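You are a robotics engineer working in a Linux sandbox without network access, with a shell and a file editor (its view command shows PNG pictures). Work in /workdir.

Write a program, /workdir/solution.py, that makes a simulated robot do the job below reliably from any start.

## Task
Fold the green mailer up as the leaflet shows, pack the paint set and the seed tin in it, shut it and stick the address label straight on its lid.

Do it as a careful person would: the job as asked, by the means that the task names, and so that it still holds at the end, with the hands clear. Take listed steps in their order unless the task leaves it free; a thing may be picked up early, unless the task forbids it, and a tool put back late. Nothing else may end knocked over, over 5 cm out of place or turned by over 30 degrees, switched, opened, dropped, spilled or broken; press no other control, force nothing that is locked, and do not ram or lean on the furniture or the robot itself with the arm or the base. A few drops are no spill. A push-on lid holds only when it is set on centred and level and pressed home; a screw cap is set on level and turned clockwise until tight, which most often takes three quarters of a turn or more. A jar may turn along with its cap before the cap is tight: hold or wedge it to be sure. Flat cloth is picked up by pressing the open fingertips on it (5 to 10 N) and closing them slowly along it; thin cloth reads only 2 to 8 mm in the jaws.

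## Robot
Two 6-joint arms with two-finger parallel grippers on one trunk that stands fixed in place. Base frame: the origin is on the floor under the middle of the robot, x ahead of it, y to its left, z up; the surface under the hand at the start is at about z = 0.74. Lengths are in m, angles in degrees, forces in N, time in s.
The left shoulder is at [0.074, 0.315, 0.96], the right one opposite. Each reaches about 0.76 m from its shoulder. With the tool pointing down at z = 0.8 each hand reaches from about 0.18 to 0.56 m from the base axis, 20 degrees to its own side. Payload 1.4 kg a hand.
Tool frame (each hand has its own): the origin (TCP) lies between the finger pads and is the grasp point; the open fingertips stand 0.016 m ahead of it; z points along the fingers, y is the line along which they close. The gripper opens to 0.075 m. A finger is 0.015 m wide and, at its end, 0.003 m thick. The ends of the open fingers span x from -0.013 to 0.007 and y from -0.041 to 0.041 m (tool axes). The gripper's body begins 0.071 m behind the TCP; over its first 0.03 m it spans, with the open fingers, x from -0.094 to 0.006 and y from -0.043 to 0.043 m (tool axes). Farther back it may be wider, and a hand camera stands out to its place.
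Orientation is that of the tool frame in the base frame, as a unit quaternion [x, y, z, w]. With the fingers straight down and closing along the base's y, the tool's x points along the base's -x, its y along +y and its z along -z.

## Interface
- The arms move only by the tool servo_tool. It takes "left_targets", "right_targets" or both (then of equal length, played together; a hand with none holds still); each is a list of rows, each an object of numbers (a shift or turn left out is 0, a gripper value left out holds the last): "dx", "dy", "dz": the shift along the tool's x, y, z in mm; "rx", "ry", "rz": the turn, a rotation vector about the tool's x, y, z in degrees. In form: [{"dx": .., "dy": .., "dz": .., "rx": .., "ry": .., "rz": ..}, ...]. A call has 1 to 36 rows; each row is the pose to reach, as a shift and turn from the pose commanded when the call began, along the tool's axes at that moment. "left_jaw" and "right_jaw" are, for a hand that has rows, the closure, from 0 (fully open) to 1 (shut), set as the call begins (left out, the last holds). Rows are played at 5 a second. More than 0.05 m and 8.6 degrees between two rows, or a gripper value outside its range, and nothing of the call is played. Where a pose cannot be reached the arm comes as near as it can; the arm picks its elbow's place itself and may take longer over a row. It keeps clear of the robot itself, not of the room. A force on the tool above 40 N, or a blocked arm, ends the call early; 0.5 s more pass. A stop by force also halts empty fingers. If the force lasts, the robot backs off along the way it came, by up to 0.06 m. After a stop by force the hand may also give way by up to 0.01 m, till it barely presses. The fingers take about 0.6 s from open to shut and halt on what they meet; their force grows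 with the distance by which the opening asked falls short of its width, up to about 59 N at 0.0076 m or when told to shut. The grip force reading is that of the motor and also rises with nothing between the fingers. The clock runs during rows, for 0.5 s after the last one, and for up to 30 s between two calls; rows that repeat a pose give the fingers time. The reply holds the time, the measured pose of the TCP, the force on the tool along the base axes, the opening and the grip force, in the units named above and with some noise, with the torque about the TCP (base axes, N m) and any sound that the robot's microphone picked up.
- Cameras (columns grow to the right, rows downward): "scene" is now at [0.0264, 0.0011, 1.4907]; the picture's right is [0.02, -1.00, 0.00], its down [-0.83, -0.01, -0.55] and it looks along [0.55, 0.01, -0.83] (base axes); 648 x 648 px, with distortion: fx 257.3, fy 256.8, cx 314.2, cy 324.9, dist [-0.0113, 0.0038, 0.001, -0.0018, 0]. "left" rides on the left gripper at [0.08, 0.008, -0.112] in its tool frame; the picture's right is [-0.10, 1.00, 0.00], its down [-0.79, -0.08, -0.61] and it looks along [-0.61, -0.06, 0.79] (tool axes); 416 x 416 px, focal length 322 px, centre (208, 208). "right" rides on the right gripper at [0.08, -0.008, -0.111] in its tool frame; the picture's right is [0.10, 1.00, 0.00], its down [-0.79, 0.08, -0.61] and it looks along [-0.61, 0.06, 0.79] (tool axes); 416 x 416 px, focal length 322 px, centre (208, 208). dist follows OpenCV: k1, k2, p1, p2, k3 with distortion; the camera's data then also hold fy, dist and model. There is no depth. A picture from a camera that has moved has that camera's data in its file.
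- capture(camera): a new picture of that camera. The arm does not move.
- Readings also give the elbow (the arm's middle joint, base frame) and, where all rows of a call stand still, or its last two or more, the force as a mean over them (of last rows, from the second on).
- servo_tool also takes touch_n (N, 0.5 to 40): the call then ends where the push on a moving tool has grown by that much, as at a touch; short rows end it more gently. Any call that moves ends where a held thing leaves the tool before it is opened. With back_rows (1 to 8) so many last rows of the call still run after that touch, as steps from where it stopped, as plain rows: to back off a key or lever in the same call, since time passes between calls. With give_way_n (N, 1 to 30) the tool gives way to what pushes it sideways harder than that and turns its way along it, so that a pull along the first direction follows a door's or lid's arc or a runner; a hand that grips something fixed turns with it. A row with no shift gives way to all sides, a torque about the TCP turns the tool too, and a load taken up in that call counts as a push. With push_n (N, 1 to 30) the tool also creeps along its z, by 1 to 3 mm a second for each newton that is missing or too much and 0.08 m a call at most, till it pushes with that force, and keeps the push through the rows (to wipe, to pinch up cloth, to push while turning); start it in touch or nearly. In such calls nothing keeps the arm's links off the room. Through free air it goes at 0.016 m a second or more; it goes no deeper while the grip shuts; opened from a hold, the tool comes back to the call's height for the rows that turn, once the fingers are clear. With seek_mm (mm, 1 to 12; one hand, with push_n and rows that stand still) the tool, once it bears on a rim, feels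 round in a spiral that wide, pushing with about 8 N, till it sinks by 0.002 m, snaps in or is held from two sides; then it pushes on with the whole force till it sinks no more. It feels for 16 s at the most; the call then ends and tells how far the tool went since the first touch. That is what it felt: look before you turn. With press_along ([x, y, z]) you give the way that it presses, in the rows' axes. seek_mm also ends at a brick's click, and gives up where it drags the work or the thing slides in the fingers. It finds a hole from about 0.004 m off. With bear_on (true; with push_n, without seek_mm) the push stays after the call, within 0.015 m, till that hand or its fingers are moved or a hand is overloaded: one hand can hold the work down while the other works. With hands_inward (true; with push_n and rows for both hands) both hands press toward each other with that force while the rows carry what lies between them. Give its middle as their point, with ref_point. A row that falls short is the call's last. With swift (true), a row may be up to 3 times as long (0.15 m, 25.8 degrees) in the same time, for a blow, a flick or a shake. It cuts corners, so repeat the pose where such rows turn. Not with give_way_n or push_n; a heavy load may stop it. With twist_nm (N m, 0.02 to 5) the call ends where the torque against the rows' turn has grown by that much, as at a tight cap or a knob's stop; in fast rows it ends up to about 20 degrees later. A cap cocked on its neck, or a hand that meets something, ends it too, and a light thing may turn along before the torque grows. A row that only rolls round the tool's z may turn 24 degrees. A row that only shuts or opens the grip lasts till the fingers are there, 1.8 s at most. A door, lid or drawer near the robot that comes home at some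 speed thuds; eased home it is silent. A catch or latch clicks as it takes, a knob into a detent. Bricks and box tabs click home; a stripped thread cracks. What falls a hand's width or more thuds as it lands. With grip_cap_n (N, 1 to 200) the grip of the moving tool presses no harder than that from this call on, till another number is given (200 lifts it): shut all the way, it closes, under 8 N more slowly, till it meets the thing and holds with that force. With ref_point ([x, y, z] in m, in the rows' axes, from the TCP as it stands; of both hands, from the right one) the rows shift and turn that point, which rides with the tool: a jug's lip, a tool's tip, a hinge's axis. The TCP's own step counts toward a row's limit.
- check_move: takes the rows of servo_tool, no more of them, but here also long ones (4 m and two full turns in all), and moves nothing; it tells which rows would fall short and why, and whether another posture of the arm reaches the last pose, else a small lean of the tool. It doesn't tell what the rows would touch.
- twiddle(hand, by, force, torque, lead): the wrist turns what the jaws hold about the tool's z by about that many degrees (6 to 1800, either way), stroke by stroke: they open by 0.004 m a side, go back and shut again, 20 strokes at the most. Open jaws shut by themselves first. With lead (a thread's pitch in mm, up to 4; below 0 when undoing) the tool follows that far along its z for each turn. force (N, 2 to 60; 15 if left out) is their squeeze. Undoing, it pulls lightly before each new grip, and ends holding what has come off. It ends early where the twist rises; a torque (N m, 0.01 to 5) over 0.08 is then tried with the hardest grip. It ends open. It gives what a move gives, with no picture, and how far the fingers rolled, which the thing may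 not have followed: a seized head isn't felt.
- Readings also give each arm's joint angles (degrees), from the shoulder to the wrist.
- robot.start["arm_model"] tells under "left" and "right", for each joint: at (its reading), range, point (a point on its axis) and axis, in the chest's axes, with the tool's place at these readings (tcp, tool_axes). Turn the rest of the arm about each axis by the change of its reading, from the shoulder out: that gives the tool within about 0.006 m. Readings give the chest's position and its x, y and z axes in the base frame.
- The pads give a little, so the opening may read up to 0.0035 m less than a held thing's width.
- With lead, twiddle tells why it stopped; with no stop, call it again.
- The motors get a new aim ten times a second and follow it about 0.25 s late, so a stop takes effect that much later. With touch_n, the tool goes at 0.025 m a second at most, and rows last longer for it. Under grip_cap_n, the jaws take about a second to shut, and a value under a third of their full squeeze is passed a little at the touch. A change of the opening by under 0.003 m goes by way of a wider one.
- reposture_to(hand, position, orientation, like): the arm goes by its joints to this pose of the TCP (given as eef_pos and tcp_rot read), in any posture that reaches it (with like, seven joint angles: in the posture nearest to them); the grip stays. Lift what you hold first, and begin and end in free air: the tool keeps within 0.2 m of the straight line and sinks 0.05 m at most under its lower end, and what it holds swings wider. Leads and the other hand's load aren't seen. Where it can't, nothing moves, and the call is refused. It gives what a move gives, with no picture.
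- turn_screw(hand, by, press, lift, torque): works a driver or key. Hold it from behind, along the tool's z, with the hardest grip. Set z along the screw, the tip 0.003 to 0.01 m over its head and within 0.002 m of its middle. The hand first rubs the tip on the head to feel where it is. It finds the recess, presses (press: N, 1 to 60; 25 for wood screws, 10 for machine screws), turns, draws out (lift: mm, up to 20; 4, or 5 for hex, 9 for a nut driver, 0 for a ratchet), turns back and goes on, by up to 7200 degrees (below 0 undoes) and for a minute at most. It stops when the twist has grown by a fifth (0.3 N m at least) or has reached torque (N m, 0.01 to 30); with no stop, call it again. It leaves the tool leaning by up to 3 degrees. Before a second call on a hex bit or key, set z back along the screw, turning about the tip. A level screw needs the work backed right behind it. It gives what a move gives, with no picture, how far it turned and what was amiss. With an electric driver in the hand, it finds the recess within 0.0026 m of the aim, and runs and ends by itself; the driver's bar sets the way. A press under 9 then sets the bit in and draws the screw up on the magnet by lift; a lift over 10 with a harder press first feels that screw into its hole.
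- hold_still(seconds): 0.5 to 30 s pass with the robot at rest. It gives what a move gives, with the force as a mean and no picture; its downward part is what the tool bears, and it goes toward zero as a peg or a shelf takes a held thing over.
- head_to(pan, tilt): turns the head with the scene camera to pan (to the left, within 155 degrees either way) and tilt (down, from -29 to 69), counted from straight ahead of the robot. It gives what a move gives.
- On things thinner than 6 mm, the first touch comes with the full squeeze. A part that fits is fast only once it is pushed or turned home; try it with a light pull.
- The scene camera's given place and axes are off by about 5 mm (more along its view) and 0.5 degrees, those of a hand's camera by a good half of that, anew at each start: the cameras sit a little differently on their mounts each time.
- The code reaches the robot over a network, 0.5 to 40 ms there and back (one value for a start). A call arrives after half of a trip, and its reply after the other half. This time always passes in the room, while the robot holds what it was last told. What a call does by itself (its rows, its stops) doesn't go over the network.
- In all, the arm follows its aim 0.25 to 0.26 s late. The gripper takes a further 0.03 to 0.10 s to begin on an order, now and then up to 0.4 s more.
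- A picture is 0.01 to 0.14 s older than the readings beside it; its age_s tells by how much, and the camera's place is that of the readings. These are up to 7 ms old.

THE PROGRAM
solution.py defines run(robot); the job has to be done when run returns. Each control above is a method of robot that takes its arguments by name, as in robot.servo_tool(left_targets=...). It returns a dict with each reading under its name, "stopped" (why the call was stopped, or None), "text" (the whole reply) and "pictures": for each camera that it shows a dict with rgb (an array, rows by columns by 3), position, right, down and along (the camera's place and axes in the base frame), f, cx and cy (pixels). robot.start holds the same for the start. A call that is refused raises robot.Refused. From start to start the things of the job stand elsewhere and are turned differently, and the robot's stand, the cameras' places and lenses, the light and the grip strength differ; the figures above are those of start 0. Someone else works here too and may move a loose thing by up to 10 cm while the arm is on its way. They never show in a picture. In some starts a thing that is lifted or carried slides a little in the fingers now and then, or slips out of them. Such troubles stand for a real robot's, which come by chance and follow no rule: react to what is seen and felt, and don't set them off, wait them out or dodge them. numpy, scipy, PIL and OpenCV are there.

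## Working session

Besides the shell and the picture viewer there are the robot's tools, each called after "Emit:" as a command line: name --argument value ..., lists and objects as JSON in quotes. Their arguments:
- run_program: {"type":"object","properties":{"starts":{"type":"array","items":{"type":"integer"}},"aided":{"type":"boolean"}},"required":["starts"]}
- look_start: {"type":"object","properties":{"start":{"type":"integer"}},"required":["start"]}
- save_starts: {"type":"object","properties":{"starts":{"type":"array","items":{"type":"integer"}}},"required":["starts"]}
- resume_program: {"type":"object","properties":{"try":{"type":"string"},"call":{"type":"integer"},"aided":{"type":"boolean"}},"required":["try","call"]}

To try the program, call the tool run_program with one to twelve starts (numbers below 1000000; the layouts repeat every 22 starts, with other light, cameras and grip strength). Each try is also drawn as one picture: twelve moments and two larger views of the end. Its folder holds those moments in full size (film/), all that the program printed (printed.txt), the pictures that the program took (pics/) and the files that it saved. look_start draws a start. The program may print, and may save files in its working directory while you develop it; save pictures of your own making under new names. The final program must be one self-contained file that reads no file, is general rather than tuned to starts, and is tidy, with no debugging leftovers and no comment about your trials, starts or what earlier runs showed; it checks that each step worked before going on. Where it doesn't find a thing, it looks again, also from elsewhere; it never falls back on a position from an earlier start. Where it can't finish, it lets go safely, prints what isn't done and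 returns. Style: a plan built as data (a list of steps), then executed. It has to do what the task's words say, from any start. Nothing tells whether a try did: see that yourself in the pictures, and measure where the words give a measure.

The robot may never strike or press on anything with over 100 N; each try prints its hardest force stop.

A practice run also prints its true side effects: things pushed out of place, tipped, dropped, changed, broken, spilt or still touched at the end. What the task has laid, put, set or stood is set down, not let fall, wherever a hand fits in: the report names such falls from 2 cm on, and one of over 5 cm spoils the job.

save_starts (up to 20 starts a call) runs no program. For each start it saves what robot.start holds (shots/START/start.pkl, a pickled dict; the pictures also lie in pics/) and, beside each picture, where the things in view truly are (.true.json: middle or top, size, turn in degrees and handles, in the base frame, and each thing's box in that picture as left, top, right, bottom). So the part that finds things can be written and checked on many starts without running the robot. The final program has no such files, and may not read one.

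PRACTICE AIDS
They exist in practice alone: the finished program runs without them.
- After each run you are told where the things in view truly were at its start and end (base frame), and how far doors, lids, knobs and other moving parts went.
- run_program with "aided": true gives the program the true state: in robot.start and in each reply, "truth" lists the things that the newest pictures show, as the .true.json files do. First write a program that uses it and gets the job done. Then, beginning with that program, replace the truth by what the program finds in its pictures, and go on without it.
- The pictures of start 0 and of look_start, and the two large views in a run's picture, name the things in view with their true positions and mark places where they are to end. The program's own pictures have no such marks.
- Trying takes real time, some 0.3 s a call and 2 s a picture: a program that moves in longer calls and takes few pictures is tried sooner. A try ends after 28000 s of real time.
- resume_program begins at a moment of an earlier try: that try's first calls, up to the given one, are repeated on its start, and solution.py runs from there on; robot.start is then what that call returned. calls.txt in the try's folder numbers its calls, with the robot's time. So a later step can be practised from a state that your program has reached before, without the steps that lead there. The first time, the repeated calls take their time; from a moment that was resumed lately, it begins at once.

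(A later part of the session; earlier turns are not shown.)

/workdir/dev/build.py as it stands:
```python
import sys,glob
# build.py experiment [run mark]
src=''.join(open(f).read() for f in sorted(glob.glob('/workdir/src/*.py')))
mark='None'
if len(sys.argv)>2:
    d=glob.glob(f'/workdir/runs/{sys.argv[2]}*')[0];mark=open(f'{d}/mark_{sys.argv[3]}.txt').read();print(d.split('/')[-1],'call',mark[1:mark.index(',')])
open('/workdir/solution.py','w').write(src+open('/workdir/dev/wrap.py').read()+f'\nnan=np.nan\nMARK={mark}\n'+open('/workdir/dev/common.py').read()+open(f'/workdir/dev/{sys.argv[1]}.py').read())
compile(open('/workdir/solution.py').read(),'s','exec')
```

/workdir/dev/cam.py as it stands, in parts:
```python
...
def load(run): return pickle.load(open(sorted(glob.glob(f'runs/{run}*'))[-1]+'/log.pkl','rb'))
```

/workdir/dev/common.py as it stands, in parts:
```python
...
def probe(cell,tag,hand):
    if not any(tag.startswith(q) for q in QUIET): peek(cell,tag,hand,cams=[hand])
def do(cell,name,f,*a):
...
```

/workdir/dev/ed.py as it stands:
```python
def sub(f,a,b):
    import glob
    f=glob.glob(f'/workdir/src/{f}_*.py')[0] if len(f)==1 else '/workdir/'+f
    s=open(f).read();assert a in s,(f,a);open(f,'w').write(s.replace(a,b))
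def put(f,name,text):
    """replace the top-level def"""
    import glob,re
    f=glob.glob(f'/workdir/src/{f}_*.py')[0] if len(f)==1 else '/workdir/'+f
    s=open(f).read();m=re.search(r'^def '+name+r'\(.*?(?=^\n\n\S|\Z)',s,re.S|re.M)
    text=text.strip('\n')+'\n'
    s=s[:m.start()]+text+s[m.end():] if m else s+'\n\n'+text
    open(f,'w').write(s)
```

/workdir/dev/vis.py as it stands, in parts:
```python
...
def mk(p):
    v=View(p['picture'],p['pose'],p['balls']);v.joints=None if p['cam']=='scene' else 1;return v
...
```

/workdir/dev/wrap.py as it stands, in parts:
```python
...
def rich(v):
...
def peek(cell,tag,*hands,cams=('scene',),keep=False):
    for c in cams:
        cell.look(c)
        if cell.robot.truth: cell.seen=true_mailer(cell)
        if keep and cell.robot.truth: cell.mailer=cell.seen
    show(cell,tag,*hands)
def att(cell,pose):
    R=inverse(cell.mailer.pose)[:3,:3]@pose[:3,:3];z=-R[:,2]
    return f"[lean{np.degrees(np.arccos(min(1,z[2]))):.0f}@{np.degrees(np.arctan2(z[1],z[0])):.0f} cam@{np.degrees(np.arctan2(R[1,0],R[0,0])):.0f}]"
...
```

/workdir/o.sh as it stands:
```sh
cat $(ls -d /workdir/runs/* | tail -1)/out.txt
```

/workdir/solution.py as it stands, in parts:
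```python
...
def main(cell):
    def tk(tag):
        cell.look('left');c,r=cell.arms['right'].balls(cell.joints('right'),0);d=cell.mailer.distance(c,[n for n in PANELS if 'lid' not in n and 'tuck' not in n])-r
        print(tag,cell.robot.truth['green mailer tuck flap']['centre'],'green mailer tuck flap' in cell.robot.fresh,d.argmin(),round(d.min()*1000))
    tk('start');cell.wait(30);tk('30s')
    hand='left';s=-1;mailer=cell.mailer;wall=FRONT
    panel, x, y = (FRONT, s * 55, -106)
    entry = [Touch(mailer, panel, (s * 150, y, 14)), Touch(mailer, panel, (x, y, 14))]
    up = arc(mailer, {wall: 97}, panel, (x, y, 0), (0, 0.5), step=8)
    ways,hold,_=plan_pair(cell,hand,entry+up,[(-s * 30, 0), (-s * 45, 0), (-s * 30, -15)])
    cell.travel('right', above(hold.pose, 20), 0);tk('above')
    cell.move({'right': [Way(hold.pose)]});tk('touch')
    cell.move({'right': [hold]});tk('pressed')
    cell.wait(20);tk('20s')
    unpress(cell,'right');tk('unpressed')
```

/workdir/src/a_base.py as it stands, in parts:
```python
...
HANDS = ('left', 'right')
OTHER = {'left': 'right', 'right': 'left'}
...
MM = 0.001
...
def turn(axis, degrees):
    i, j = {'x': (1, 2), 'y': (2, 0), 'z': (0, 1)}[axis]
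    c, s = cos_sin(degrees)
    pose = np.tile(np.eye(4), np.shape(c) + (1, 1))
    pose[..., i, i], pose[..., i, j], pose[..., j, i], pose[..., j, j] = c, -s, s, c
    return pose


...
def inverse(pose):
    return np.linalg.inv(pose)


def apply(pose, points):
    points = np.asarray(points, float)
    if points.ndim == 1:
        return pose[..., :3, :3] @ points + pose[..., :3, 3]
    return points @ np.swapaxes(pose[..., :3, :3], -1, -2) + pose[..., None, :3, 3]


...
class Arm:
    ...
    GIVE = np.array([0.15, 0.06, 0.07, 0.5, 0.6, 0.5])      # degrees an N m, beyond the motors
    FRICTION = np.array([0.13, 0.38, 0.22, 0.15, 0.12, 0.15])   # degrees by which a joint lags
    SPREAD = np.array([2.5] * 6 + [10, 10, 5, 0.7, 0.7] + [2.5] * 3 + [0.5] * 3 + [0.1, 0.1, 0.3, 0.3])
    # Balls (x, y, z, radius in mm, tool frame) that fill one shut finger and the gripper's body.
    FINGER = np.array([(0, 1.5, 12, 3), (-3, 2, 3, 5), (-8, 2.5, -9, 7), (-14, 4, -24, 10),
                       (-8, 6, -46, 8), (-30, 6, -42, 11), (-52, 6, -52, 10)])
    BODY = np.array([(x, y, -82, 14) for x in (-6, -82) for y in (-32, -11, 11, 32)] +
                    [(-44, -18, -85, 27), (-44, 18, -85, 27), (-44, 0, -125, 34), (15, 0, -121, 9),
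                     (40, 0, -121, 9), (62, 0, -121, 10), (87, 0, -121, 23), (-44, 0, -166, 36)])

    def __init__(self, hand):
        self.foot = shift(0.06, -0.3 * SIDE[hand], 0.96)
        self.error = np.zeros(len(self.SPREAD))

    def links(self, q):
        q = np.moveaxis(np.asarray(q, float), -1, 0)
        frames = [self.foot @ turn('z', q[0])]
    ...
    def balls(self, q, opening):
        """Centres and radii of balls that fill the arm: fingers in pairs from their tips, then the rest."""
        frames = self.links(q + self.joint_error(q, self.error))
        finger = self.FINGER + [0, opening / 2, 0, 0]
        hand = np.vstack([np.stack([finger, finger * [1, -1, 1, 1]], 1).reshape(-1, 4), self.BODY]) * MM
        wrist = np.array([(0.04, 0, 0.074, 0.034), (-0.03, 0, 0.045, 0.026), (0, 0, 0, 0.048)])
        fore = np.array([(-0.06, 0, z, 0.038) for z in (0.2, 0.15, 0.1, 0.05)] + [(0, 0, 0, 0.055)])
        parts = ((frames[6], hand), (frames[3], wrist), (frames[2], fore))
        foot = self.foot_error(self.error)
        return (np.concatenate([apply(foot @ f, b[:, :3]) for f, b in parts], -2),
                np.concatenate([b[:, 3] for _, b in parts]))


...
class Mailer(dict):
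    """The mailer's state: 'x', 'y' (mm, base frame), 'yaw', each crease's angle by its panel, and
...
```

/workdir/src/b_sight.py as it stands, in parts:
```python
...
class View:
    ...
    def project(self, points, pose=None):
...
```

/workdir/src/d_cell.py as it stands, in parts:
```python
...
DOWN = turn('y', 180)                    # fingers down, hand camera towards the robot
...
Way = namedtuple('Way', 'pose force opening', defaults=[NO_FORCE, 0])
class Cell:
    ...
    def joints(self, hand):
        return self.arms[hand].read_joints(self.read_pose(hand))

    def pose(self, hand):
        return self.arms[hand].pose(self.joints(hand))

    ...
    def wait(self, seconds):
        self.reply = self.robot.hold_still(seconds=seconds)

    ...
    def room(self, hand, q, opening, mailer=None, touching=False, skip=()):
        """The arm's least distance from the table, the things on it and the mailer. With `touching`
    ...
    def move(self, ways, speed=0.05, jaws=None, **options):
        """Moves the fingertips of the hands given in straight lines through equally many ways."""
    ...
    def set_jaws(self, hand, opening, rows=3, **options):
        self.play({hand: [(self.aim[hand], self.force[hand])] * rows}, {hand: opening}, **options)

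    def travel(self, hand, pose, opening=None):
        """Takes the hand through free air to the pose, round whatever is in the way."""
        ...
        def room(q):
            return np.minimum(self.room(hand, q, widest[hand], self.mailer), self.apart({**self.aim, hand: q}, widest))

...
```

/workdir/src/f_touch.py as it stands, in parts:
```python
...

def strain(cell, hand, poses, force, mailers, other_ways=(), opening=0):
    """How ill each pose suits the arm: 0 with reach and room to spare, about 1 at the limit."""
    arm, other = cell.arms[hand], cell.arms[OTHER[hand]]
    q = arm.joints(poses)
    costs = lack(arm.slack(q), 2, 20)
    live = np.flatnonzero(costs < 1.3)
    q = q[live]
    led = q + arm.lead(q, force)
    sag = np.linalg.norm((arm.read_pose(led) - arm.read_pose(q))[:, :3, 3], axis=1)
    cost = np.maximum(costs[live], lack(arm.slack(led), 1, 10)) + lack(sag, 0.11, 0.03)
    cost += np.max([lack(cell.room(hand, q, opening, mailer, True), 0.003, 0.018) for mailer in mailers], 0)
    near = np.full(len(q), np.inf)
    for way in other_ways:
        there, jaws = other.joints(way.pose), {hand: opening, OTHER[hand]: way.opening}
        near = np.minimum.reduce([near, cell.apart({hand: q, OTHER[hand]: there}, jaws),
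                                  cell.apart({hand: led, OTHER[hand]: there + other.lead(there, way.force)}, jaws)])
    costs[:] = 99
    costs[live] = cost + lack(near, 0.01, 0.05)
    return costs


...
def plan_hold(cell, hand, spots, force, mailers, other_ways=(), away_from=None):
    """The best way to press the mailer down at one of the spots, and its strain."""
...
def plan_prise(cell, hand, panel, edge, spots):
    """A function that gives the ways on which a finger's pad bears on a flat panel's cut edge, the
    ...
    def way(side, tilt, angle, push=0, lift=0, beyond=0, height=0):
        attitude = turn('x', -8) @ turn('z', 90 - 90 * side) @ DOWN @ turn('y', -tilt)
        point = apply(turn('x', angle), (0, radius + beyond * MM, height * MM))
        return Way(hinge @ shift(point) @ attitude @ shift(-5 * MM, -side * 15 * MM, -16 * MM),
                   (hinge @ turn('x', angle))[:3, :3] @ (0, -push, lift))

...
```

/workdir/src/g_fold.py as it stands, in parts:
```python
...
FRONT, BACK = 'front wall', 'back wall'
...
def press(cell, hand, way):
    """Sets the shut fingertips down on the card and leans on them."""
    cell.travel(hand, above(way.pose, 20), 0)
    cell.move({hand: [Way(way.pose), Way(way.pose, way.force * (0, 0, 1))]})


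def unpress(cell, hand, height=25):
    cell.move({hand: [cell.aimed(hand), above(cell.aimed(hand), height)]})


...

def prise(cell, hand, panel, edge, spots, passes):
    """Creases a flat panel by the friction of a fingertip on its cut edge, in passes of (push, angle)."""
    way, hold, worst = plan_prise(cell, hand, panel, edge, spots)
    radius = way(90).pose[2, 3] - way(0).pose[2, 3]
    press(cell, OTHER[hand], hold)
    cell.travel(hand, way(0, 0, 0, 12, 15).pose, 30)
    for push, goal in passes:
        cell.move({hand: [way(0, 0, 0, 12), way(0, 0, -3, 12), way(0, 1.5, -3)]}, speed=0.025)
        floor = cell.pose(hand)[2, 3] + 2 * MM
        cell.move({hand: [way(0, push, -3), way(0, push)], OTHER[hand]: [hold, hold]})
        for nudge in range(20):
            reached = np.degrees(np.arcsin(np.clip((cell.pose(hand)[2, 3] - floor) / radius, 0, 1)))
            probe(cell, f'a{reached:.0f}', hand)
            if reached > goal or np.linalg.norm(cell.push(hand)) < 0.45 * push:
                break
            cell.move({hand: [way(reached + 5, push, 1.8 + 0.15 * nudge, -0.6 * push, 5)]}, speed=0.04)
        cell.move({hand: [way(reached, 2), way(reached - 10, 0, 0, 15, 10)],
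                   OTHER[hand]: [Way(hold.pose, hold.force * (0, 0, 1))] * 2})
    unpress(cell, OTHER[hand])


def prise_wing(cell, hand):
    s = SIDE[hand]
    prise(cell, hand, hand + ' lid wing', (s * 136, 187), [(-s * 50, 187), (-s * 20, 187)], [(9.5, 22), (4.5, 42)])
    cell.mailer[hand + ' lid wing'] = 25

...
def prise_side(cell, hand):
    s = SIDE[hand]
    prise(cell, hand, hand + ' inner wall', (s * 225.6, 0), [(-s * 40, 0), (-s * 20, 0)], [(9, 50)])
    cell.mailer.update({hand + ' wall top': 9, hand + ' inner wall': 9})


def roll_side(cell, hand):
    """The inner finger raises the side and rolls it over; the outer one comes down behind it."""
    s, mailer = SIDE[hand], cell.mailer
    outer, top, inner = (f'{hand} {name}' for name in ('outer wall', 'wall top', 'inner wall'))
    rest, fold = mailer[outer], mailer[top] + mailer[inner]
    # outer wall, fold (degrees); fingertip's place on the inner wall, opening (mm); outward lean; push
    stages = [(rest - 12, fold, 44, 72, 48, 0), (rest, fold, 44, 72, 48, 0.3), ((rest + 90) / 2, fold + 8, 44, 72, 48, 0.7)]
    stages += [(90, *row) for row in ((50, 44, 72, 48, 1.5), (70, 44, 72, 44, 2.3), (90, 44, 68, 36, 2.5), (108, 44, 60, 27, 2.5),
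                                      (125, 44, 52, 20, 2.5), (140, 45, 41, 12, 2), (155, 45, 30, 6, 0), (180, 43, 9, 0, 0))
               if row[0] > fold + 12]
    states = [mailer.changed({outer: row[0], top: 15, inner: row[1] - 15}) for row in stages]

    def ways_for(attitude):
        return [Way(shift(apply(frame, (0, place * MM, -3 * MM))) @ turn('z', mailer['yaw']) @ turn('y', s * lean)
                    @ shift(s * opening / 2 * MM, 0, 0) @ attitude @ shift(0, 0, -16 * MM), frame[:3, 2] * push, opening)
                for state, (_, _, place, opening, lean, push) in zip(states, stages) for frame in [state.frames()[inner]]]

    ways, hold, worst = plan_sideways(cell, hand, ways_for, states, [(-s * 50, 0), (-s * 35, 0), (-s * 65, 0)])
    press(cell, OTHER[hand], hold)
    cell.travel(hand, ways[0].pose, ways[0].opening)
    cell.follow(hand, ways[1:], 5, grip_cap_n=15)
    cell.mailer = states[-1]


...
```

View /workdir/tmp/a.png

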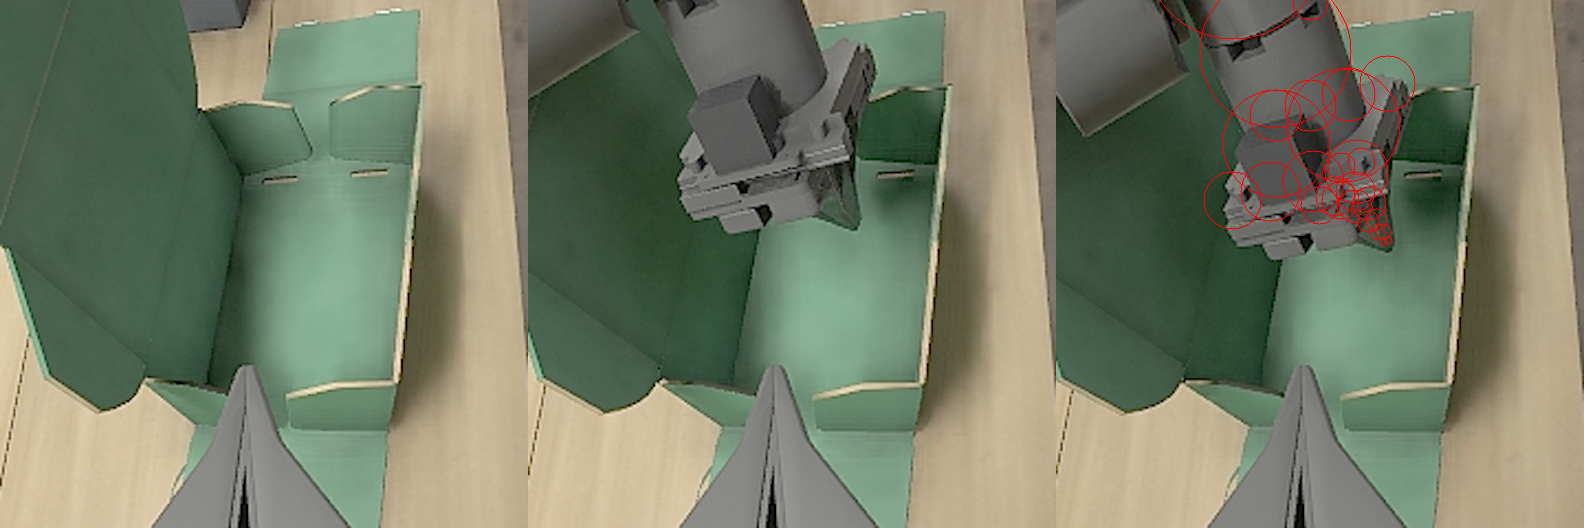

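```bash
cd /workdir && cat > tmp/t.py <<'E'
import sys;sys.argv=['x'];exec(open('/workdir/dev/vis.py').read())
P=pickle.load(open(glob.glob('/workdir/runs/047*')[0]+'/views.pkl','rb'))
Q=[p for p in pickle.load(open(glob.glob('/workdir/runs/046*')[0]+'/views.pkl','rb')) if p['cam']=='scene']
f=sorted(glob.glob('/workdir/runs/047*/film/*'));print([x[-11:] for x in f])
v=mk(Q[0]);im0=cv2.imread(f[-3]);k=im0.shape[0]/648;S=3;x0,y0=260,190
im=cv2.resize(im0[int(y0*k):int((y0+220)*k),int(x0*k):int((x0+260)*k)],(260*S,220*S),interpolation=cv2.INTER_CUBIC);im=(255*(im/255.)**0.55).astype(np.uint8);a=im.copy()
c,r=P[4]['balls'][1];d=apply(inverse(v.pose),c)[:,2]
for px,rr,dd in zip(v.project(c),r,d): cv2.circle(im,tuple(((px-(x0,y0))*S).astype(int).tolist()),int(rr/dd*257*S),(0,0,255),1)
cv2.imwrite('tmp/a.png',np.hstack([a,im]))
m=Mailer(P[4]['mailer']);print(np.c_[apply(inverse(m.pose),c),r][22:]*1000)
v=mk(P[4]);print(v.project(c)[22:].round().tolist())
E
python3 tmp/t.py
```

```text
['00_376s.png', '01_397s.png', '02_474s.png', '03_502s.png', '04_580s.png', '05_624s.png', '06_694s.png', '07_733s.png', '08_817s.png', '09_863s.png', '10_958s.png', '11_984s.png']
[[  18.9   20.7  105.6   27. ]
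 [  19.7  -14.8  111.7   27. ]
 [  30.9    9.7  146.3   34. ]
 [  86.2    7.4  125.6    9. ]
 [ 110.1    6.7  118.4    9. ]
 [ 131.2    6.1  112.    10. ]
 [ 155.1    5.4  104.9   23. ]
 [  42.7   16.7  185.    36. ]
 [  69.4  -13.   182.4   34. ]
 [  23.8   37.2  216.3   26. ]
 [  45.4   12.1  259.    48. ]
 [  66.   -11.6  291.3   38. ]
 [  88.9  -37.9  327.2   38. ]
 [ 111.8  -64.2  363.    38. ]
 [ 134.6  -90.5  398.9   38. ]
 [ 186.7 -148.4  392.9   55. ]]
[[190.0, 65.0], [221.0, 57.0], [190.0, 24.0], [206.0, 1.0], [211.0, -9.0], [215.0, -17.0], [220.0, -26.0], [171.0, -23.0], [207.0, -47.0], [128.0, -40.0], [137.0, -135.0], [155.0, -239.0], [182.0, -402.0], [225.0, -652.0], [299.0, -1087.0], [515.0, -1178.0]]
```

View /workdir/tmp/a.png

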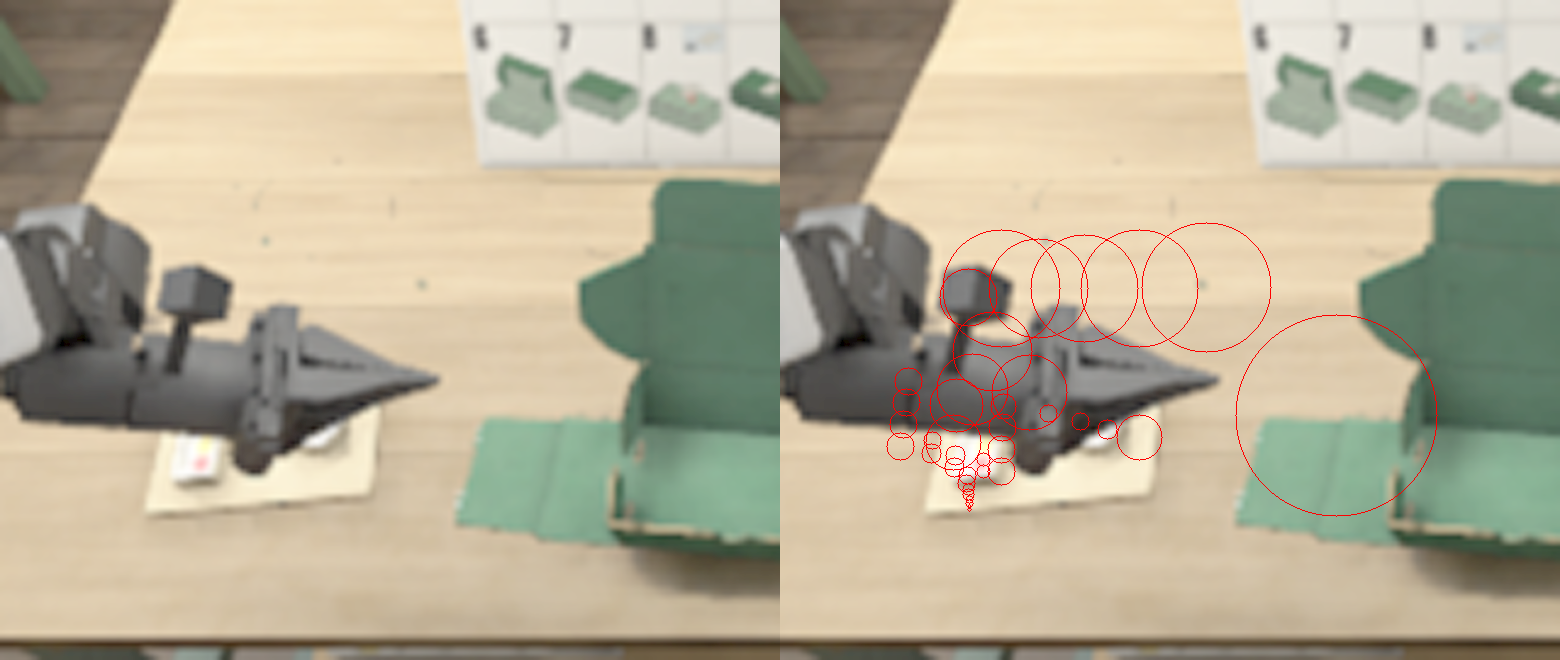

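```bash
cd /workdir && cat > tmp/t.py <<'E'
import sys;sys.argv=['x'];exec(open('/workdir/dev/vis.py').read())
def over(p,box,S,hands=(0,1)):
    x0,y0,w,h=box;v=mk(p);im=cv2.resize(v.lens['rgb'][y0:y0+h,x0:x0+w,::-1],None,fx=S,fy=S,interpolation=cv2.INTER_CUBIC);im=(255*(im/255.)**0.55).astype(np.uint8)
    for k in hands:
        c,r=p['balls'][k];d=apply(inverse(v.pose),c)[:,2]
        for px,rr,dd in list(zip(v.project(c),r,d))[14:]: cv2.circle(im,tuple(((px-(x0,y0))*S).astype(int).tolist()),int(rr/dd*v.lens['f']*S),(0,0,255),1)
    return im
Q=[p for p in pickle.load(open(glob.glob('/workdir/runs/046*')[0]+'/views.pkl','rb')) if p['cam']=='scene']
P=pickle.load(open(glob.glob('/workdir/runs/047*')[0]+'/views.pkl','rb'))
cv2.imwrite('tmp/a.png',np.hstack([over(Q[-1],(0,220,240,180),3),over(P[4],(0,0,270,180),3,(1,))]))
E
python3 tmp/t.py
```

```text
(no output)
```

View /workdir/tmp/a.png

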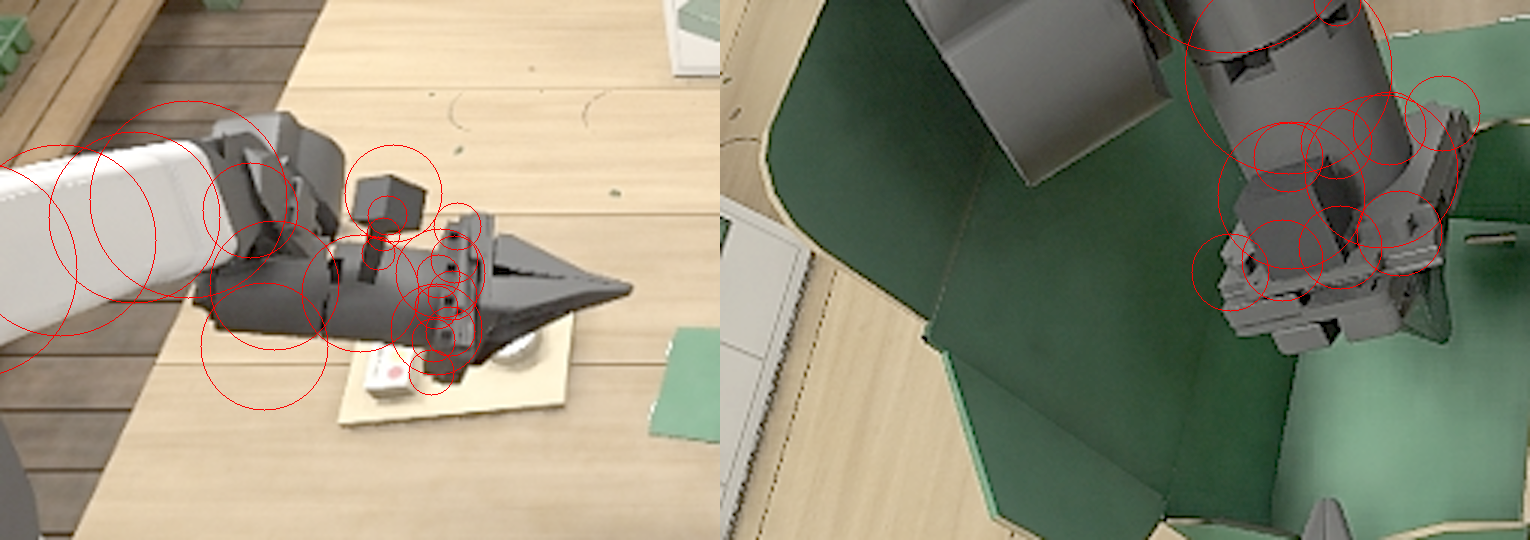

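```bash
cd /workdir && python3 - <<'E'
import sys;sys.path.insert(0,'dev')
from ed import *
sub('a',"wrist = np.array([(0.04, 0, 0.074, 0.034), (-0.03, 0, 0.045, 0.026), (0, 0, 0, 0.048)])",
"wrist = np.array([(-0.075, 0, 0.076, 0.044), (-0.05, 0, 0.03, 0.036), (0, 0, 0, 0.048)])")
sub('a',"(87, 0, -121, 23), (-44, 0, -166, 36)])","(87, 0, -121, 23), (-44, 0, -170, 38),\n                     (-88, 0, -112, 20), (-78, 0, -60, 17)])")
E
cat > tmp/t.py <<'E'
import sys;sys.argv=['x'];exec(open('/workdir/dev/vis.py').read())
st=rich(eval(open('/workdir/runs/046_start16/mark_sqb.txt').read())[1])
def over(p,box,S,hands=(0,1)):
    x0,y0,w,h=box;v=mk(p);im=cv2.resize(v.lens['rgb'][y0:y0+h,x0:x0+w,::-1],None,fx=S,fy=S,interpolation=cv2.INTER_CUBIC);im=(255*(im/255.)**0.55).astype(np.uint8)
    for k in hands:
        a=st['arms'][HANDS[k]];c,r=a.balls(a.joints(p['tool'][HANDS[k]]),0);d=apply(inverse(v.pose),c)[:,2]
        for px,rr,dd in list(zip(v.project(c),r,d))[22:]: cv2.circle(im,tuple(((px-(x0,y0))*S).astype(int).tolist()),int(rr/dd*v.lens['f']*S),(0,0,255),1)
    return im
Q=[p for p in pickle.load(open(glob.glob('/workdir/runs/046*')[0]+'/views.pkl','rb')) if p['cam']=='scene']
P=pickle.load(open(glob.glob('/workdir/runs/047*')[0]+'/views.pkl','rb'))
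cv2.imwrite('tmp/a.png',np.hstack([over(Q[-1],(0,220,220,160),2),over(Q[-1],(428,220,220,160),2),over(P[4],(30,0,240,160),2,(1,))]))
E
python3 tmp/t.py
```

```text
(no output)
```

View /workdir/tmp/a.png

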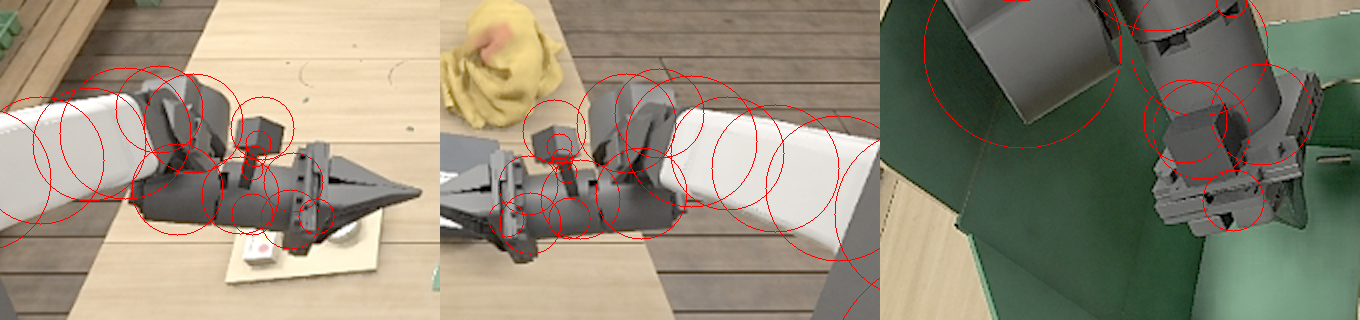

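```bash
cd /workdir && python3 - <<'E'
import sys;sys.path.insert(0,'dev')
from ed import *
sub('a',"(-0.075, 0, 0.076, 0.044)","(-0.072, 0, 0.075, 0.042)")
E
cut -c1-130 runs/042*/out.txt
```

```text
770 #543 a1 l[-202,4,7] e[9,-1,2] F[8.8,0.0,-0.6] w31 x=406 y=8 yaw=-97 F=69 B=66 lid=12 tuck=4 Lfe=75 Lbe=77 Lw=23 Rfe=78 Rbe=79
771 #546 a11 l[-198,4,18] e[7,-1,3] F[9.4,0.4,-0.1] w30 y=5 Lo=3 Lt=3 Li=2
772 #549 a19 l[-195,4,26] e[8,-1,1] F[9.2,-0.1,-0.5] w30 Lo=0 Lt=9 Li=9
772 #552 a24 l[-192,4,31] e[7,-1,-1] F[9.1,-0.1,-1.1] w30 Lt=12 Li=12
773 #555 a28 l[-191,4,36] e[6,-1,-1] F[9.2,-0.1,-1.8] w30 Lt=14
774 #558 a32 l[-188,4,40] e[5,-1,0] F[9.2,-0.0,-2.7] w30 Li=17
775 #561 a35 l[-186,4,42] e[5,-1,-2] F[9.1,-0.0,-2.8] w30 Li=21
775 #564 a39 l[-184,4,46] e[5,-1,0] F[9.1,0.0,-3.8] w30 Li=25
776 #567 a41 l[-182,4,47] e[4,-1,-1] F[8.9,-0.2,-4.0] w30 Li=27
777 #570 a47 l[-178,3,52] e[6,-1,2] F[8.9,0.2,-5.4] w30 Li=34
778 #573 a55 l[-170,3,58] e[10,-1,5] F[8.3,0.4,-6.8] w30 Lt=10 Li=48
792 #584 == pl tuck=0 Lo=-4 Lt=-0 Li=20
     misfit Lt+9 Li-5
816 #597 a1 r[203,1,10] e[-8,-2,5] F[-10.1,2.0,-4.6] w31 B=59 tuck=4 Lo=0 Li=15
817 #600 a7 r[202,2,17] e[-3,-1,1] F[-9.9,0.1,0.2] w31 
817 #603 a12 r[201,2,23] e[-3,-2,0] F[-9.9,0.3,-0.2] w31 Rt=6 Ri=6
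818 #606 a17 r[200,2,27] e[-2,-2,0] F[-10.0,-0.4,-0.4] w31 Rt=8 Ri=8
819 #609 a20 r[199,2,31] e[-1,-2,-1] F[-10.2,-0.3,-0.8] w31 
820 #612 a23 r[198,1,34] e[-1,-2,-1] F[-10.2,-0.5,-1.2] w31 Rt=11 Ri=11
820 #615 a25 r[197,2,36] e[-1,-2,-1] F[-10.2,-0.2,-1.7] w31 y=7
821 #618 a27 r[196,1,38] e[0,-2,-1] F[-10.2,-0.2,-2.2] w31 Rt=13 Ri=13
822 #621 a29 r[195,1,40] e[0,-2,0] F[-10.7,0.3,-3.1] w31 
823 #624 a32 r[193,1,42] e[0,-2,0] F[-10.7,0.5,-3.8] w31 Ri=16
823 #627 a32 r[193,1,42] e[1,-2,-2] F[-10.4,-0.4,-2.4] w31 
824 #630 a33 r[192,1,44] e[0,-2,0] F[-10.7,0.1,-3.6] w31 Ri=18
825 #633 a34 r[192,1,44] e[1,-2,-1] F[-10.6,-0.2,-3.2] w31 
826 #636 a35 r[191,1,45] e[1,-2,-1] F[-10.7,0.1,-3.6] w31 
826 #639 a36 r[190,1,46] e[0,-2,0] F[-11.1,0.3,-4.2] w31 Ri=21
827 #642 a39 r[189,1,49] e[0,-2,2] F[-11.5,1.3,-5.9] w31 Ri=24
828 #645 a42 r[177,1,51] e[-10,-2,2] F[-9.1,0.7,-4.6] w30 Rt=-2 Ri=6
829 #648 a56 r[138,0,61] e[-46,-3,10] F[-1.3,0.0,-1.2] w30 
848 #661 == pr Lo=-3 Li=20
     misfit Lt+9 Li-6 Rt+11 Ri-11
raise_side strain 0.09 hold [lean30@45 cam@28] [50.  0.] push [lean40@-162 cam@-74] [lean60@-167 cam@-76]
873 #672 f l[-237,-1,6] e[0,-1,-1] F[0.0,0.1,-0.1] w0 B=56 Lo=0
875 #675 f l[-214,0,7] e[-9,0,-1] F[2.9,0.8,-1.5] w0 
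876 #678 f l[-156,3,29] e[-7,3,4] F[4.9,1.5,0.2] w0 y=5 Lo=25 Lt=2 Ri=-5
877 #681 f l[-143,4,49] e[-2,4,9] F[3.9,-0.5,-0.3] w0 Lo=45
878 #684 f l[-126,4,61] e[1,4,9] F[2.6,-0.7,-0.4] w0 Lo=62
879 #687 f l[-109,4,68] e[3,4,8] F[1.5,-1.4,-1.4] w0 Lfe=84 Lbe=82 Lo=77
880 #690 f l[-93,4,69] e[1,4,7] F[1.2,-0.8,-1.4] w0 Lfe=92 Lbe=91 Lo=91 Rt=9
881 #693 f l[-78,4,67] e[-2,4,7] F[2.8,-0.8,-2.6] w0 F=66 Lfe=131 Lbe=114 Lo=103
900 #706 == raised Lfe=75 Lbe=77 Lo=47 Rt=-1 Ri=6
     misfit Lt+8 Li-5 Rt+10 Ri-13
side 0 0.011761633953283324 0.031230675617124018 [lean20@-120 cam@-88]
921 #715 f l[-181,0,68] e[2,1,1] F[-0.6,-0.7,0.5] w72 Ri=-8
923 #718 f l[-139,0,84] e[-1,1,-1] F[0.2,-0.4,-0.1] w72 Lfe=81 Lbe=79 Lo=72
924 #721 f l[-87,-1,74] e[-2,0,-2] F[1.1,-0.0,-1.0] w72 Lfe=100 Lbe=98 Lo=94 Lt=7 Li=33
925 #724 f l[-77,-1,65] e[1,0,-1] F[0.5,0.1,-2.4] w72 Lfe=106 Lbe=103 Lo=97 Lt=12 Li=44
927 #727 f l[-76,-1,56] e[0,0,0] F[-0.1,-0.0,-2.8] w68 Lfe=103 Lbe=101 Lt=15 Li=67
928 #730 f l[-80,-1,46] e[-4,0,-2] F[-0.1,0.2,-2.8] w65 Lfe=96 Lbe=95 Lo=93 Lt=12 Li=96
929 #733 f l[-82,0,43] e[-3,1,2] F[-0.3,1.1,-4.6] w54 Lfe=90 Lbe=90 Lo=90 Li=110
930 #736 f l[-79,2,45] e[1,2,9] F[-1.5,2.4,-7.9] w42 B=59
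931 #739 f l[-77,1,45] e[8,2,13] F[0.1,3.5,-7.9] w37 Lt=16 Li=112
932 #742 f l[-78,2,46] e[15,3,16] F[-1.0,3.9,-8.1] w36 
[('main', 1350), ('unpress', 1072), ('move', 750), ('play', 714)] Trouble('right hand would fall short: row 7, 8, 9, 10 (row 7: th
```

```bash
cd /workdir && python3 - <<'E'
import sys;sys.path.insert(0,'dev')
from ed import *
sub('g',"""        cell.move({hand: [way(reached, 2), way(reached - 10""","""        cell.wait(20)
        probe(cell, 'dwelt', hand)
        cell.move({hand: [way(reached, 2), way(reached - 10""")
sub('g',"[(9, 50)])\n    cell.mailer.update({hand + ' wall top': 9, hand + ' inner wall': 9})","[(9, 24), (6, 32)])\n    cell.mailer.update({hand + ' wall top': 4, hand + ' inner wall': 20})")
E
cat > dev/f10.py <<'E'
QUIET=['f']
def main(cell):
    do(cell,'pl',prise_side,'left')
    do(cell,'pr',prise_side,'right')
    do(cell,'raised',raise_side,'left')
    do(cell,'sqf',square_wall,'left',FRONT)
    QUIET.clear()
    roll_side(cell,'left');peek(cell,'x','left',cams=['right']);mark(cell,'rolled')
    for n in (25,60):
        cell.set_jaws('left',0,8,grip_cap_n=n);peek(cell,f'sq{n}','left',cams=['left','right'])
    mark(cell,'squeezed')
E
python3 dev/build.py f10 046 sqb;python3 dev/fake.py | grep -v ' #[0-9]* '
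```

```text
046_start16 call 538
     misfit
     misfit
raise_side strain 0.32 hold [lean20@-120 cam@-136] [50. -0.] push [lean40@-144 cam@-59] [lean60@-154 cam@-62]
     misfit
square_wall strain 1.53 hold [lean20@-30 cam@-14] [45.  0.] push [lean50@-150 cam@-127] [lean50@-135 cam@-112] [lean50@-135 cam@-135] [lean50@-150 cam@-127]
     misfit
side 3 3.1606531297951017 0.4290388444551234 [lean30@-22 cam@-14]
 cpu 36
```

Emit:
resume_program --try "046_start16" --call 538 --aided true

```text
start 16: the program ran to its end; ended at 1228 s after 200 calls; force stops 0; side effects: kit box is still touched; picture: runs/048_start16/film.png
truly, at the start (base frame, m): green mailer middle [0.44, 0.021, 0.741], turned -94.0 degrees; paint set middle [0.459, 0.448, 0.758], turned 6.0 degrees; green mailer inside top [0.444, 0.021, 0.743], turned -94.0 degrees; seed tin middle [0.468, 0.358, 0.758], turned 6.0 degrees; address label middle [0.467, -0.293, 0.815], turned -100.0 degrees; green mailer left front ear middle [0.36, 0.141, 0.741], turned to -0.0 degrees (shut 90.0, open 0.0); green mailer left wall top middle [0.45, 0.181, 0.741], turned to 0.0 degrees (shut 90.0, open 0.0); green mailer left inner wall middle [0.452, 0.215, 0.741], turned to 0.0 degrees (shut 90.0, open 0.0); green mailer left outer wall middle [0.447, 0.146, 0.741], turned to -0.0 degrees (shut 90.0, open 0.0); green mailer front wall middle [0.352, 0.026, 0.741], turned to 0.0 degrees (shut 90.0, open 0.0); green mailer left back ear middle [0.533, 0.13, 0.741], turned to 0.0 degrees (shut 90.0, open 0.0); label feeder middle [0.511, -0.301, 0.777], turned -100.0 degrees; gift board middle [0.464, 0.4, 0.744], turned 6.0 degrees; green mailer back wall middle [0.528, 0.016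, 0.741], turned to -0.0 degrees (shut 90.0, open 0.0); green mailer right inner wall middle [0.428, -0.173, 0.741], turned to 0.0 degrees (shut 90.0, open 0.0); green mailer right front ear middle [0.346, -0.088, 0.741], turned to -0.0 degrees (shut 90.0, open 0.0)
truly, at the end (base frame, m): green mailer middle [0.414, 0.003, 0.741], turned -96.0 degrees; paint set middle [0.459, 0.448, 0.758], turned 6.0 degrees; green mailer inside top [0.418, 0.003, 0.743], turned -96.0 degrees; seed tin middle [0.474, 0.365, 0.758], turned 11.0 degrees; address label middle [0.467, -0.293, 0.815], turned -100.0 degrees; green mailer right front ear middle [0.37, -0.084, 0.774], turned to 87.2 degrees (shut 90.0, open 0.0); green mailer left inner wall middle [0.433, 0.196, 0.742], turned to -0.2 degrees (shut 90.0, open 0.0); green mailer right back ear middle [0.441, -0.093, 0.775], turned to 82.6 degrees (shut 90.0, open 0.0); green mailer right outer wall middle [0.401, -0.121, 0.742], turned to 0.5 degrees (shut 90.0, open 0.0); green mailer front wall middle [0.354, 0.009, 0.773], turned to 83.5 degrees (shut 90.0, open 0.0); green mailer left wall top middle [0.43, 0.162, 0.742], turned to -0.2 degrees (shut 90.0, open 0.0); green mailer back wall middle [0.475, -0.003, 0.773], turned to 80.8 degrees (shut 90.0, open 0.0); green mailer right wall top middle [0.398, -0.156, 0.742], turned to 1.1 degrees (shut 90.0, open 0.0); green mailer left outer wall middle [0.426, 0.127, 0.742], turned to 0.4 degrees (shut 90.0, open 0.0); green mailer right lid wing middle [0.478, -0.109, 0.858], turned to -1.1 degrees (shut 90.0, open 0.0); green mailer right inner wall middle [0.394, -0.19, 0.744], turned to 1.1 degrees (shut 90.0, open 0.0)
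truly, parts that move: green mailer left front ear turns from 90 (shut) to 0 (open) degrees: -0 at the start, -0 to 84.6 on the way, 84.1 at the end; green mailer left wall top turns from 90 (shut) to 0 (open) degrees: 0 at the start, -0.2 to 13.1 on the way, -0.2 at the end; green mailer left inner wall turns from 90 (shut) to 0 (open) degrees: 0 at the start, -0.2 to 12.8 on the way, -0.2 at the end; green mailer left outer wall turns from 90 (shut) to 0 (open) degrees: -0 at the start, -0 to 3.6 on the way, 0.4 at the end; green mailer front wall turns from 90 (shut) to 0 (open) degrees: 0 at the start, 0 to 91.4 on the way, 83.5 at the end; green mailer left back ear turns from 90 (shut) to 0 (open) degrees: 0 at the start, 0 to 84.9 on the way, 84.5 at the end; green mailer back wall turns from 90 (shut) to 0 (open) degrees: -0 at the start, -0 to 82.6 on the way, 80.8 at the end; green mailer right inner wall turns from 90 (shut) to 0 (open) degrees: 0 at the start, 0 to 13.5 on the way, 1.1 at the end
```

```bash
cd /workdir && sh o.sh | cut -c1-150
```

```text
933 #549 a0 l[-204,3,6] e[8,-2,1] F[9.1,0.2,-0.1] w31 x=406 y=10 yaw=-95 F=80 B=82 Lfe=85 Lbe=85 Rfe=88 Rbe=83
934 #552 a10 l[-197,5,17] e[8,0,3] F[9.3,0.2,0.2] w31 y=4 Lo=3 Lt=2 Li=2
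935 #555 a19 l[-194,4,26] e[9,0,1] F[9.0,-0.0,-0.6] w31 y=2 Lo=-0 Lt=9 Li=9
936 #558 a25 l[-192,4,33] e[7,0,0] F[9.0,-0.3,-1.3] w31 Lt=12 Li=12
956 #560 dwelt l[-191,4,33] e[8,0,0] F[8.9,-0.3,-1.1] w31 
962 #567 a0 l[-198,2,6] e[13,-3,1] F[4.5,0.2,0.2] w30 Lt=0 Li=0
963 #570 a10 l[-197,2,18] e[10,-3,3] F[5.3,0.6,0.1] w30 Lo=2 Lt=3 Li=2
964 #573 a20 l[-195,2,28] e[9,-3,2] F[5.7,0.5,-0.7] w30 Lt=7 Li=6
965 #576 a28 l[-192,1,35] e[8,-3,1] F[5.9,0.3,-0.9] w30 Lt=10 Li=10
966 #579 a34 l[-190,1,41] e[6,-3,0] F[6.2,0.5,-1.5] w30 Lt=13 Li=13
986 #581 dwelt l[-189,2,41] e[6,-3,1] F[6.2,0.4,-1.6] w30 
1003 #592 == pl Lt=-0 Li=-0 Lw=22
     misfit Lt+4 Li-8
1027 #605 a0 r[204,2,10] e[-8,-2,4] F[-10.1,2.0,-4.5] w31 Lo=0
1028 #608 a8 r[199,3,19] e[-6,0,3] F[-9.9,1.0,-1.1] w31 y=7 B=81 Ro=2 Rt=2
1029 #611 a15 r[197,3,26] e[-6,0,2] F[-9.7,0.4,-1.3] w31 Ro=-0 Rt=7 Ri=7
1029 #614 a20 r[196,3,31] e[-5,0,1] F[-9.5,0.4,-1.8] w31 Rt=9 Ri=9
1030 #617 a24 r[194,3,35] e[-4,0,1] F[-9.6,0.1,-2.1] w31 Rt=11 Ri=12
1031 #620 a27 r[193,3,38] e[-4,-1,1] F[-9.6,0.2,-2.8] w31 Rt=13 Ri=13
1051 #622 dwelt r[192,2,39] e[-5,-1,1] F[-9.7,0.4,-3.1] w31 
1058 #629 a1 r[200,2,11] e[-11,-1,5] F[-6.0,2.0,-4.4] w30 Rt=-0 Ri=0
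1058 #632 a16 r[176,9,27] e[-31,5,10] F[-1.4,0.3,0.8] w30 
1079 #634 dwelt r[172,11,29] e[-35,7,12] F[-0.6,0.3,0.7] w30 
1098 #647 == pr 
     misfit Lt+4 Li-9 Ri-6
raise_side strain 0.23 hold [lean20@-120 cam@-136] [50.  0.] push [lean40@-144 cam@-59] [lean60@-154 cam@-62]
1126 #670 dwelt l[-76,-1,60] e[1,-1,0] F[-0.7,-0.4,-0.2] w0 
1141 #681 == raised 
     misfit Li-10 Ri-6
square_wall strain 0.30 hold [lean20@-60 cam@-44] [45. -0.] push [lean30@-135 cam@162] [lean40@-144 cam@158] [lean30@-135 cam@162]
1179 #703 dwelt l[-55,-59,49] e[0,-3,-2] F[-0.1,0.4,0.6] w0 F=91
1200 #718 == sqf 
     misfit Li-9 Ri-6
side 1 25.981192518808207 0.4760473830469961 [lean30@-22 cam@-14]
1220 #729 f l[-218,-10,31] e[14,-10,56] F[8.0,8.6,-17.7] w71 F=84
1220 #730 x l[-218,-10,31] e[14,-10,56] F[8.0,8.6,-17.7] w71 
1220 #730 == rolled 
1226 #734 sq25 l[-231,-9,1] e[1,-8,26] F[6.8,5.9,-10.1] w0 
1228 #738 sq60 l[-231,-9,1] e[1,-8,26] F[6.8,5.9,-10.1] w0 
1228 #738 == squeezed 
```

```bash
cd /workdir && python3 - <<'E'
import sys;sys.path.insert(0,'dev')
from ed import *
put('g','prise','''
def prise(cell, hand, panel, edge, spots, passes):
    """Creases a flat panel by the friction of a fingertip on its cut edge, in passes of (push, angle)."""
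    way, hold, worst = plan_prise(cell, hand, panel, edge, spots)
    radius = way(90).pose[2, 3] - way(0).pose[2, 3]
    press(cell, OTHER[hand], hold)
    cell.travel(hand, way(0, 0, 0, 12, 15).pose, 30)
    for push, goal in passes:
        cell.move({hand: [way(0, 0, 0, 12, 5), way(0, 0, -3, 12), way(0, 1.5, -3)]}, speed=0.025)
        floor = cell.pose(hand)[2, 3]
        too_low = (floor - way(0).pose[2, 3]) / MM
        cell.move({hand: [way(0, push, -3), way(0, push)], OTHER[hand]: [hold, hold]})
        reached, lift = -5, 1.5
        for _ in range(16):
            before, reached = reached, np.degrees(np.arcsin(np.clip((cell.pose(hand)[2, 3] - floor - 2 * MM) / radius, 0, 1)))
            probe(cell, f'a{reached:.0f}', hand)
            if reached > goal or np.linalg.norm(cell.push(hand)) < 0.45 * push:
                break
            lift += np.clip(0.1 * (7 - reached + before), -0.2, 0.5)
            cell.move({hand: [way(reached + 5, push, lift, -0.6 * push, 4 + too_low)]}, speed=0.04)
        cell.wait(4)
        cell.move({hand: [Way(cell.pose(hand)), way(reached - 10, 0, 0, 18, 10), way(reached / 3, 0, 0, 18)],
                   OTHER[hand]: [Way(hold.pose, hold.force * (0, 0, 1))] * 3})
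    unpress(cell, OTHER[hand])
''')
sub('g',"[(9, 24), (6, 32)])\n    cell.mailer.update({hand + ' wall top': 4,","[(9.5, 48), (9, 42)])\n    cell.mailer.update({hand + ' wall top': 1,")
sub('f',"other_ways=(), opening=0):","other_ways=(), opening=0, skip=()):")
sub('f',"cell.room(hand, q, opening, mailer, True)","cell.room(hand, q, opening, mailer, True, skip)")
put('f','plan_sideways','''
def plan_sideways(cell, hand, ways_for, mailers, spots, skip):
    """The best of ways_for(attitude), for upright attitudes that close along the mailer's x; the other
    hand's hold at one of the spots; and the worst strain."""
    options = []
    for heading in (90, -90):
        for tilt in (5, 15, 25, 35):
            ways = ways_for(turn('z', heading) @ DOWN @ turn('y', -tilt))
            options.append((max(strain(cell, hand, way.pose[None], way.force, [mailer], (), way.opening, skip)[0]
                                for way, mailer in zip(ways, mailers)) + abs(tilt - 20) / 100, ways))
    print('side', [round(o[0], 1) for o in options])
    plans = [(ways, *plan_hold(cell, OTHER[hand], spots, np.array([0, 0, -10]), mailers[-1:], ways[-5::2]), worst)
             for worst, ways in sorted(options, key=lambda option: option[0])[:3]]
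    ways, hold, *costs = min(plans, key=lambda plan: plan[2] + plan[3])
    print('side', costs, att(cell, ways[-1].pose), att(cell, hold.pose))
    return ways, hold, max(costs)
''')
sub('g',"[(-s * 50, 0), (-s * 35, 0), (-s * 65, 0)])","[(-s * 50, 0), (-s * 35, 0), (-s * 65, 0)],\n                                       (outer, top, inner, hand + ' front ear', hand + ' back ear'))")
E
python3 dev/build.py f10 046 sqb;python3 dev/fake.py | grep -v ' #[0-9]* '
```

```text
046_start16 call 538
     misfit
     misfit
raise_side strain 0.32 hold [lean20@-120 cam@-136] [50. -0.] push [lean40@-144 cam@-59] [lean60@-154 cam@-62]
     misfit
square_wall strain 1.53 hold [lean20@-30 cam@-14] [45.  0.] push [lean50@-150 cam@-127] [lean50@-135 cam@-112] [lean50@-135 cam@-135] [lean50@-150 cam@-127]
     misfit
side [np.float64(13.9), np.float64(5.4), np.float64(1.4), np.float64(0.2), np.float64(99.2), np.float64(99.0), np.float64(99.0), np.float64(99.2)]
side [np.float64(0.3123398191211825), np.float64(0.15)] [lean35@-90 cam@-90] [lean30@-22 cam@-14]
 cpu 30
```

```bash
cd /workdir && python3 - <<'E'
import sys;sys.path.insert(0,'dev')
from ed import *
sub('f',"for tilt in (5, 15, 25, 35):","for tilt in (15, 25, 33, 40):")
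sub('f',"    print('side', [round(o[0], 1) for o in options])\n","")
sub('f',"print('side', costs,","print('side', np.array(costs),")
E
cat > dev/f10.py <<'E'
QUIET=['f']
def main(cell):
    do(cell,'sqf',square_wall,'left',FRONT)
    do(cell,'pl',prise_side,'left')
    do(cell,'pr',prise_side,'right')
    assert cell.mailer['left inner wall']>8
    do(cell,'raised',raise_side,'left')
    assert cell.mailer['left outer wall']>30
    QUIET.clear()
    roll_side(cell,'left');peek(cell,'x','left',cams=['right']);mark(cell,'rolled')
    for n in (25,60):
        cell.set_jaws('left',0,8,grip_cap_n=n);peek(cell,f'sq{n}','left',cams=['left','right'])
    mark(cell,'squeezed')
E
python3 dev/build.py f10 046 sqb
```

```text
046_start16 call 538
```

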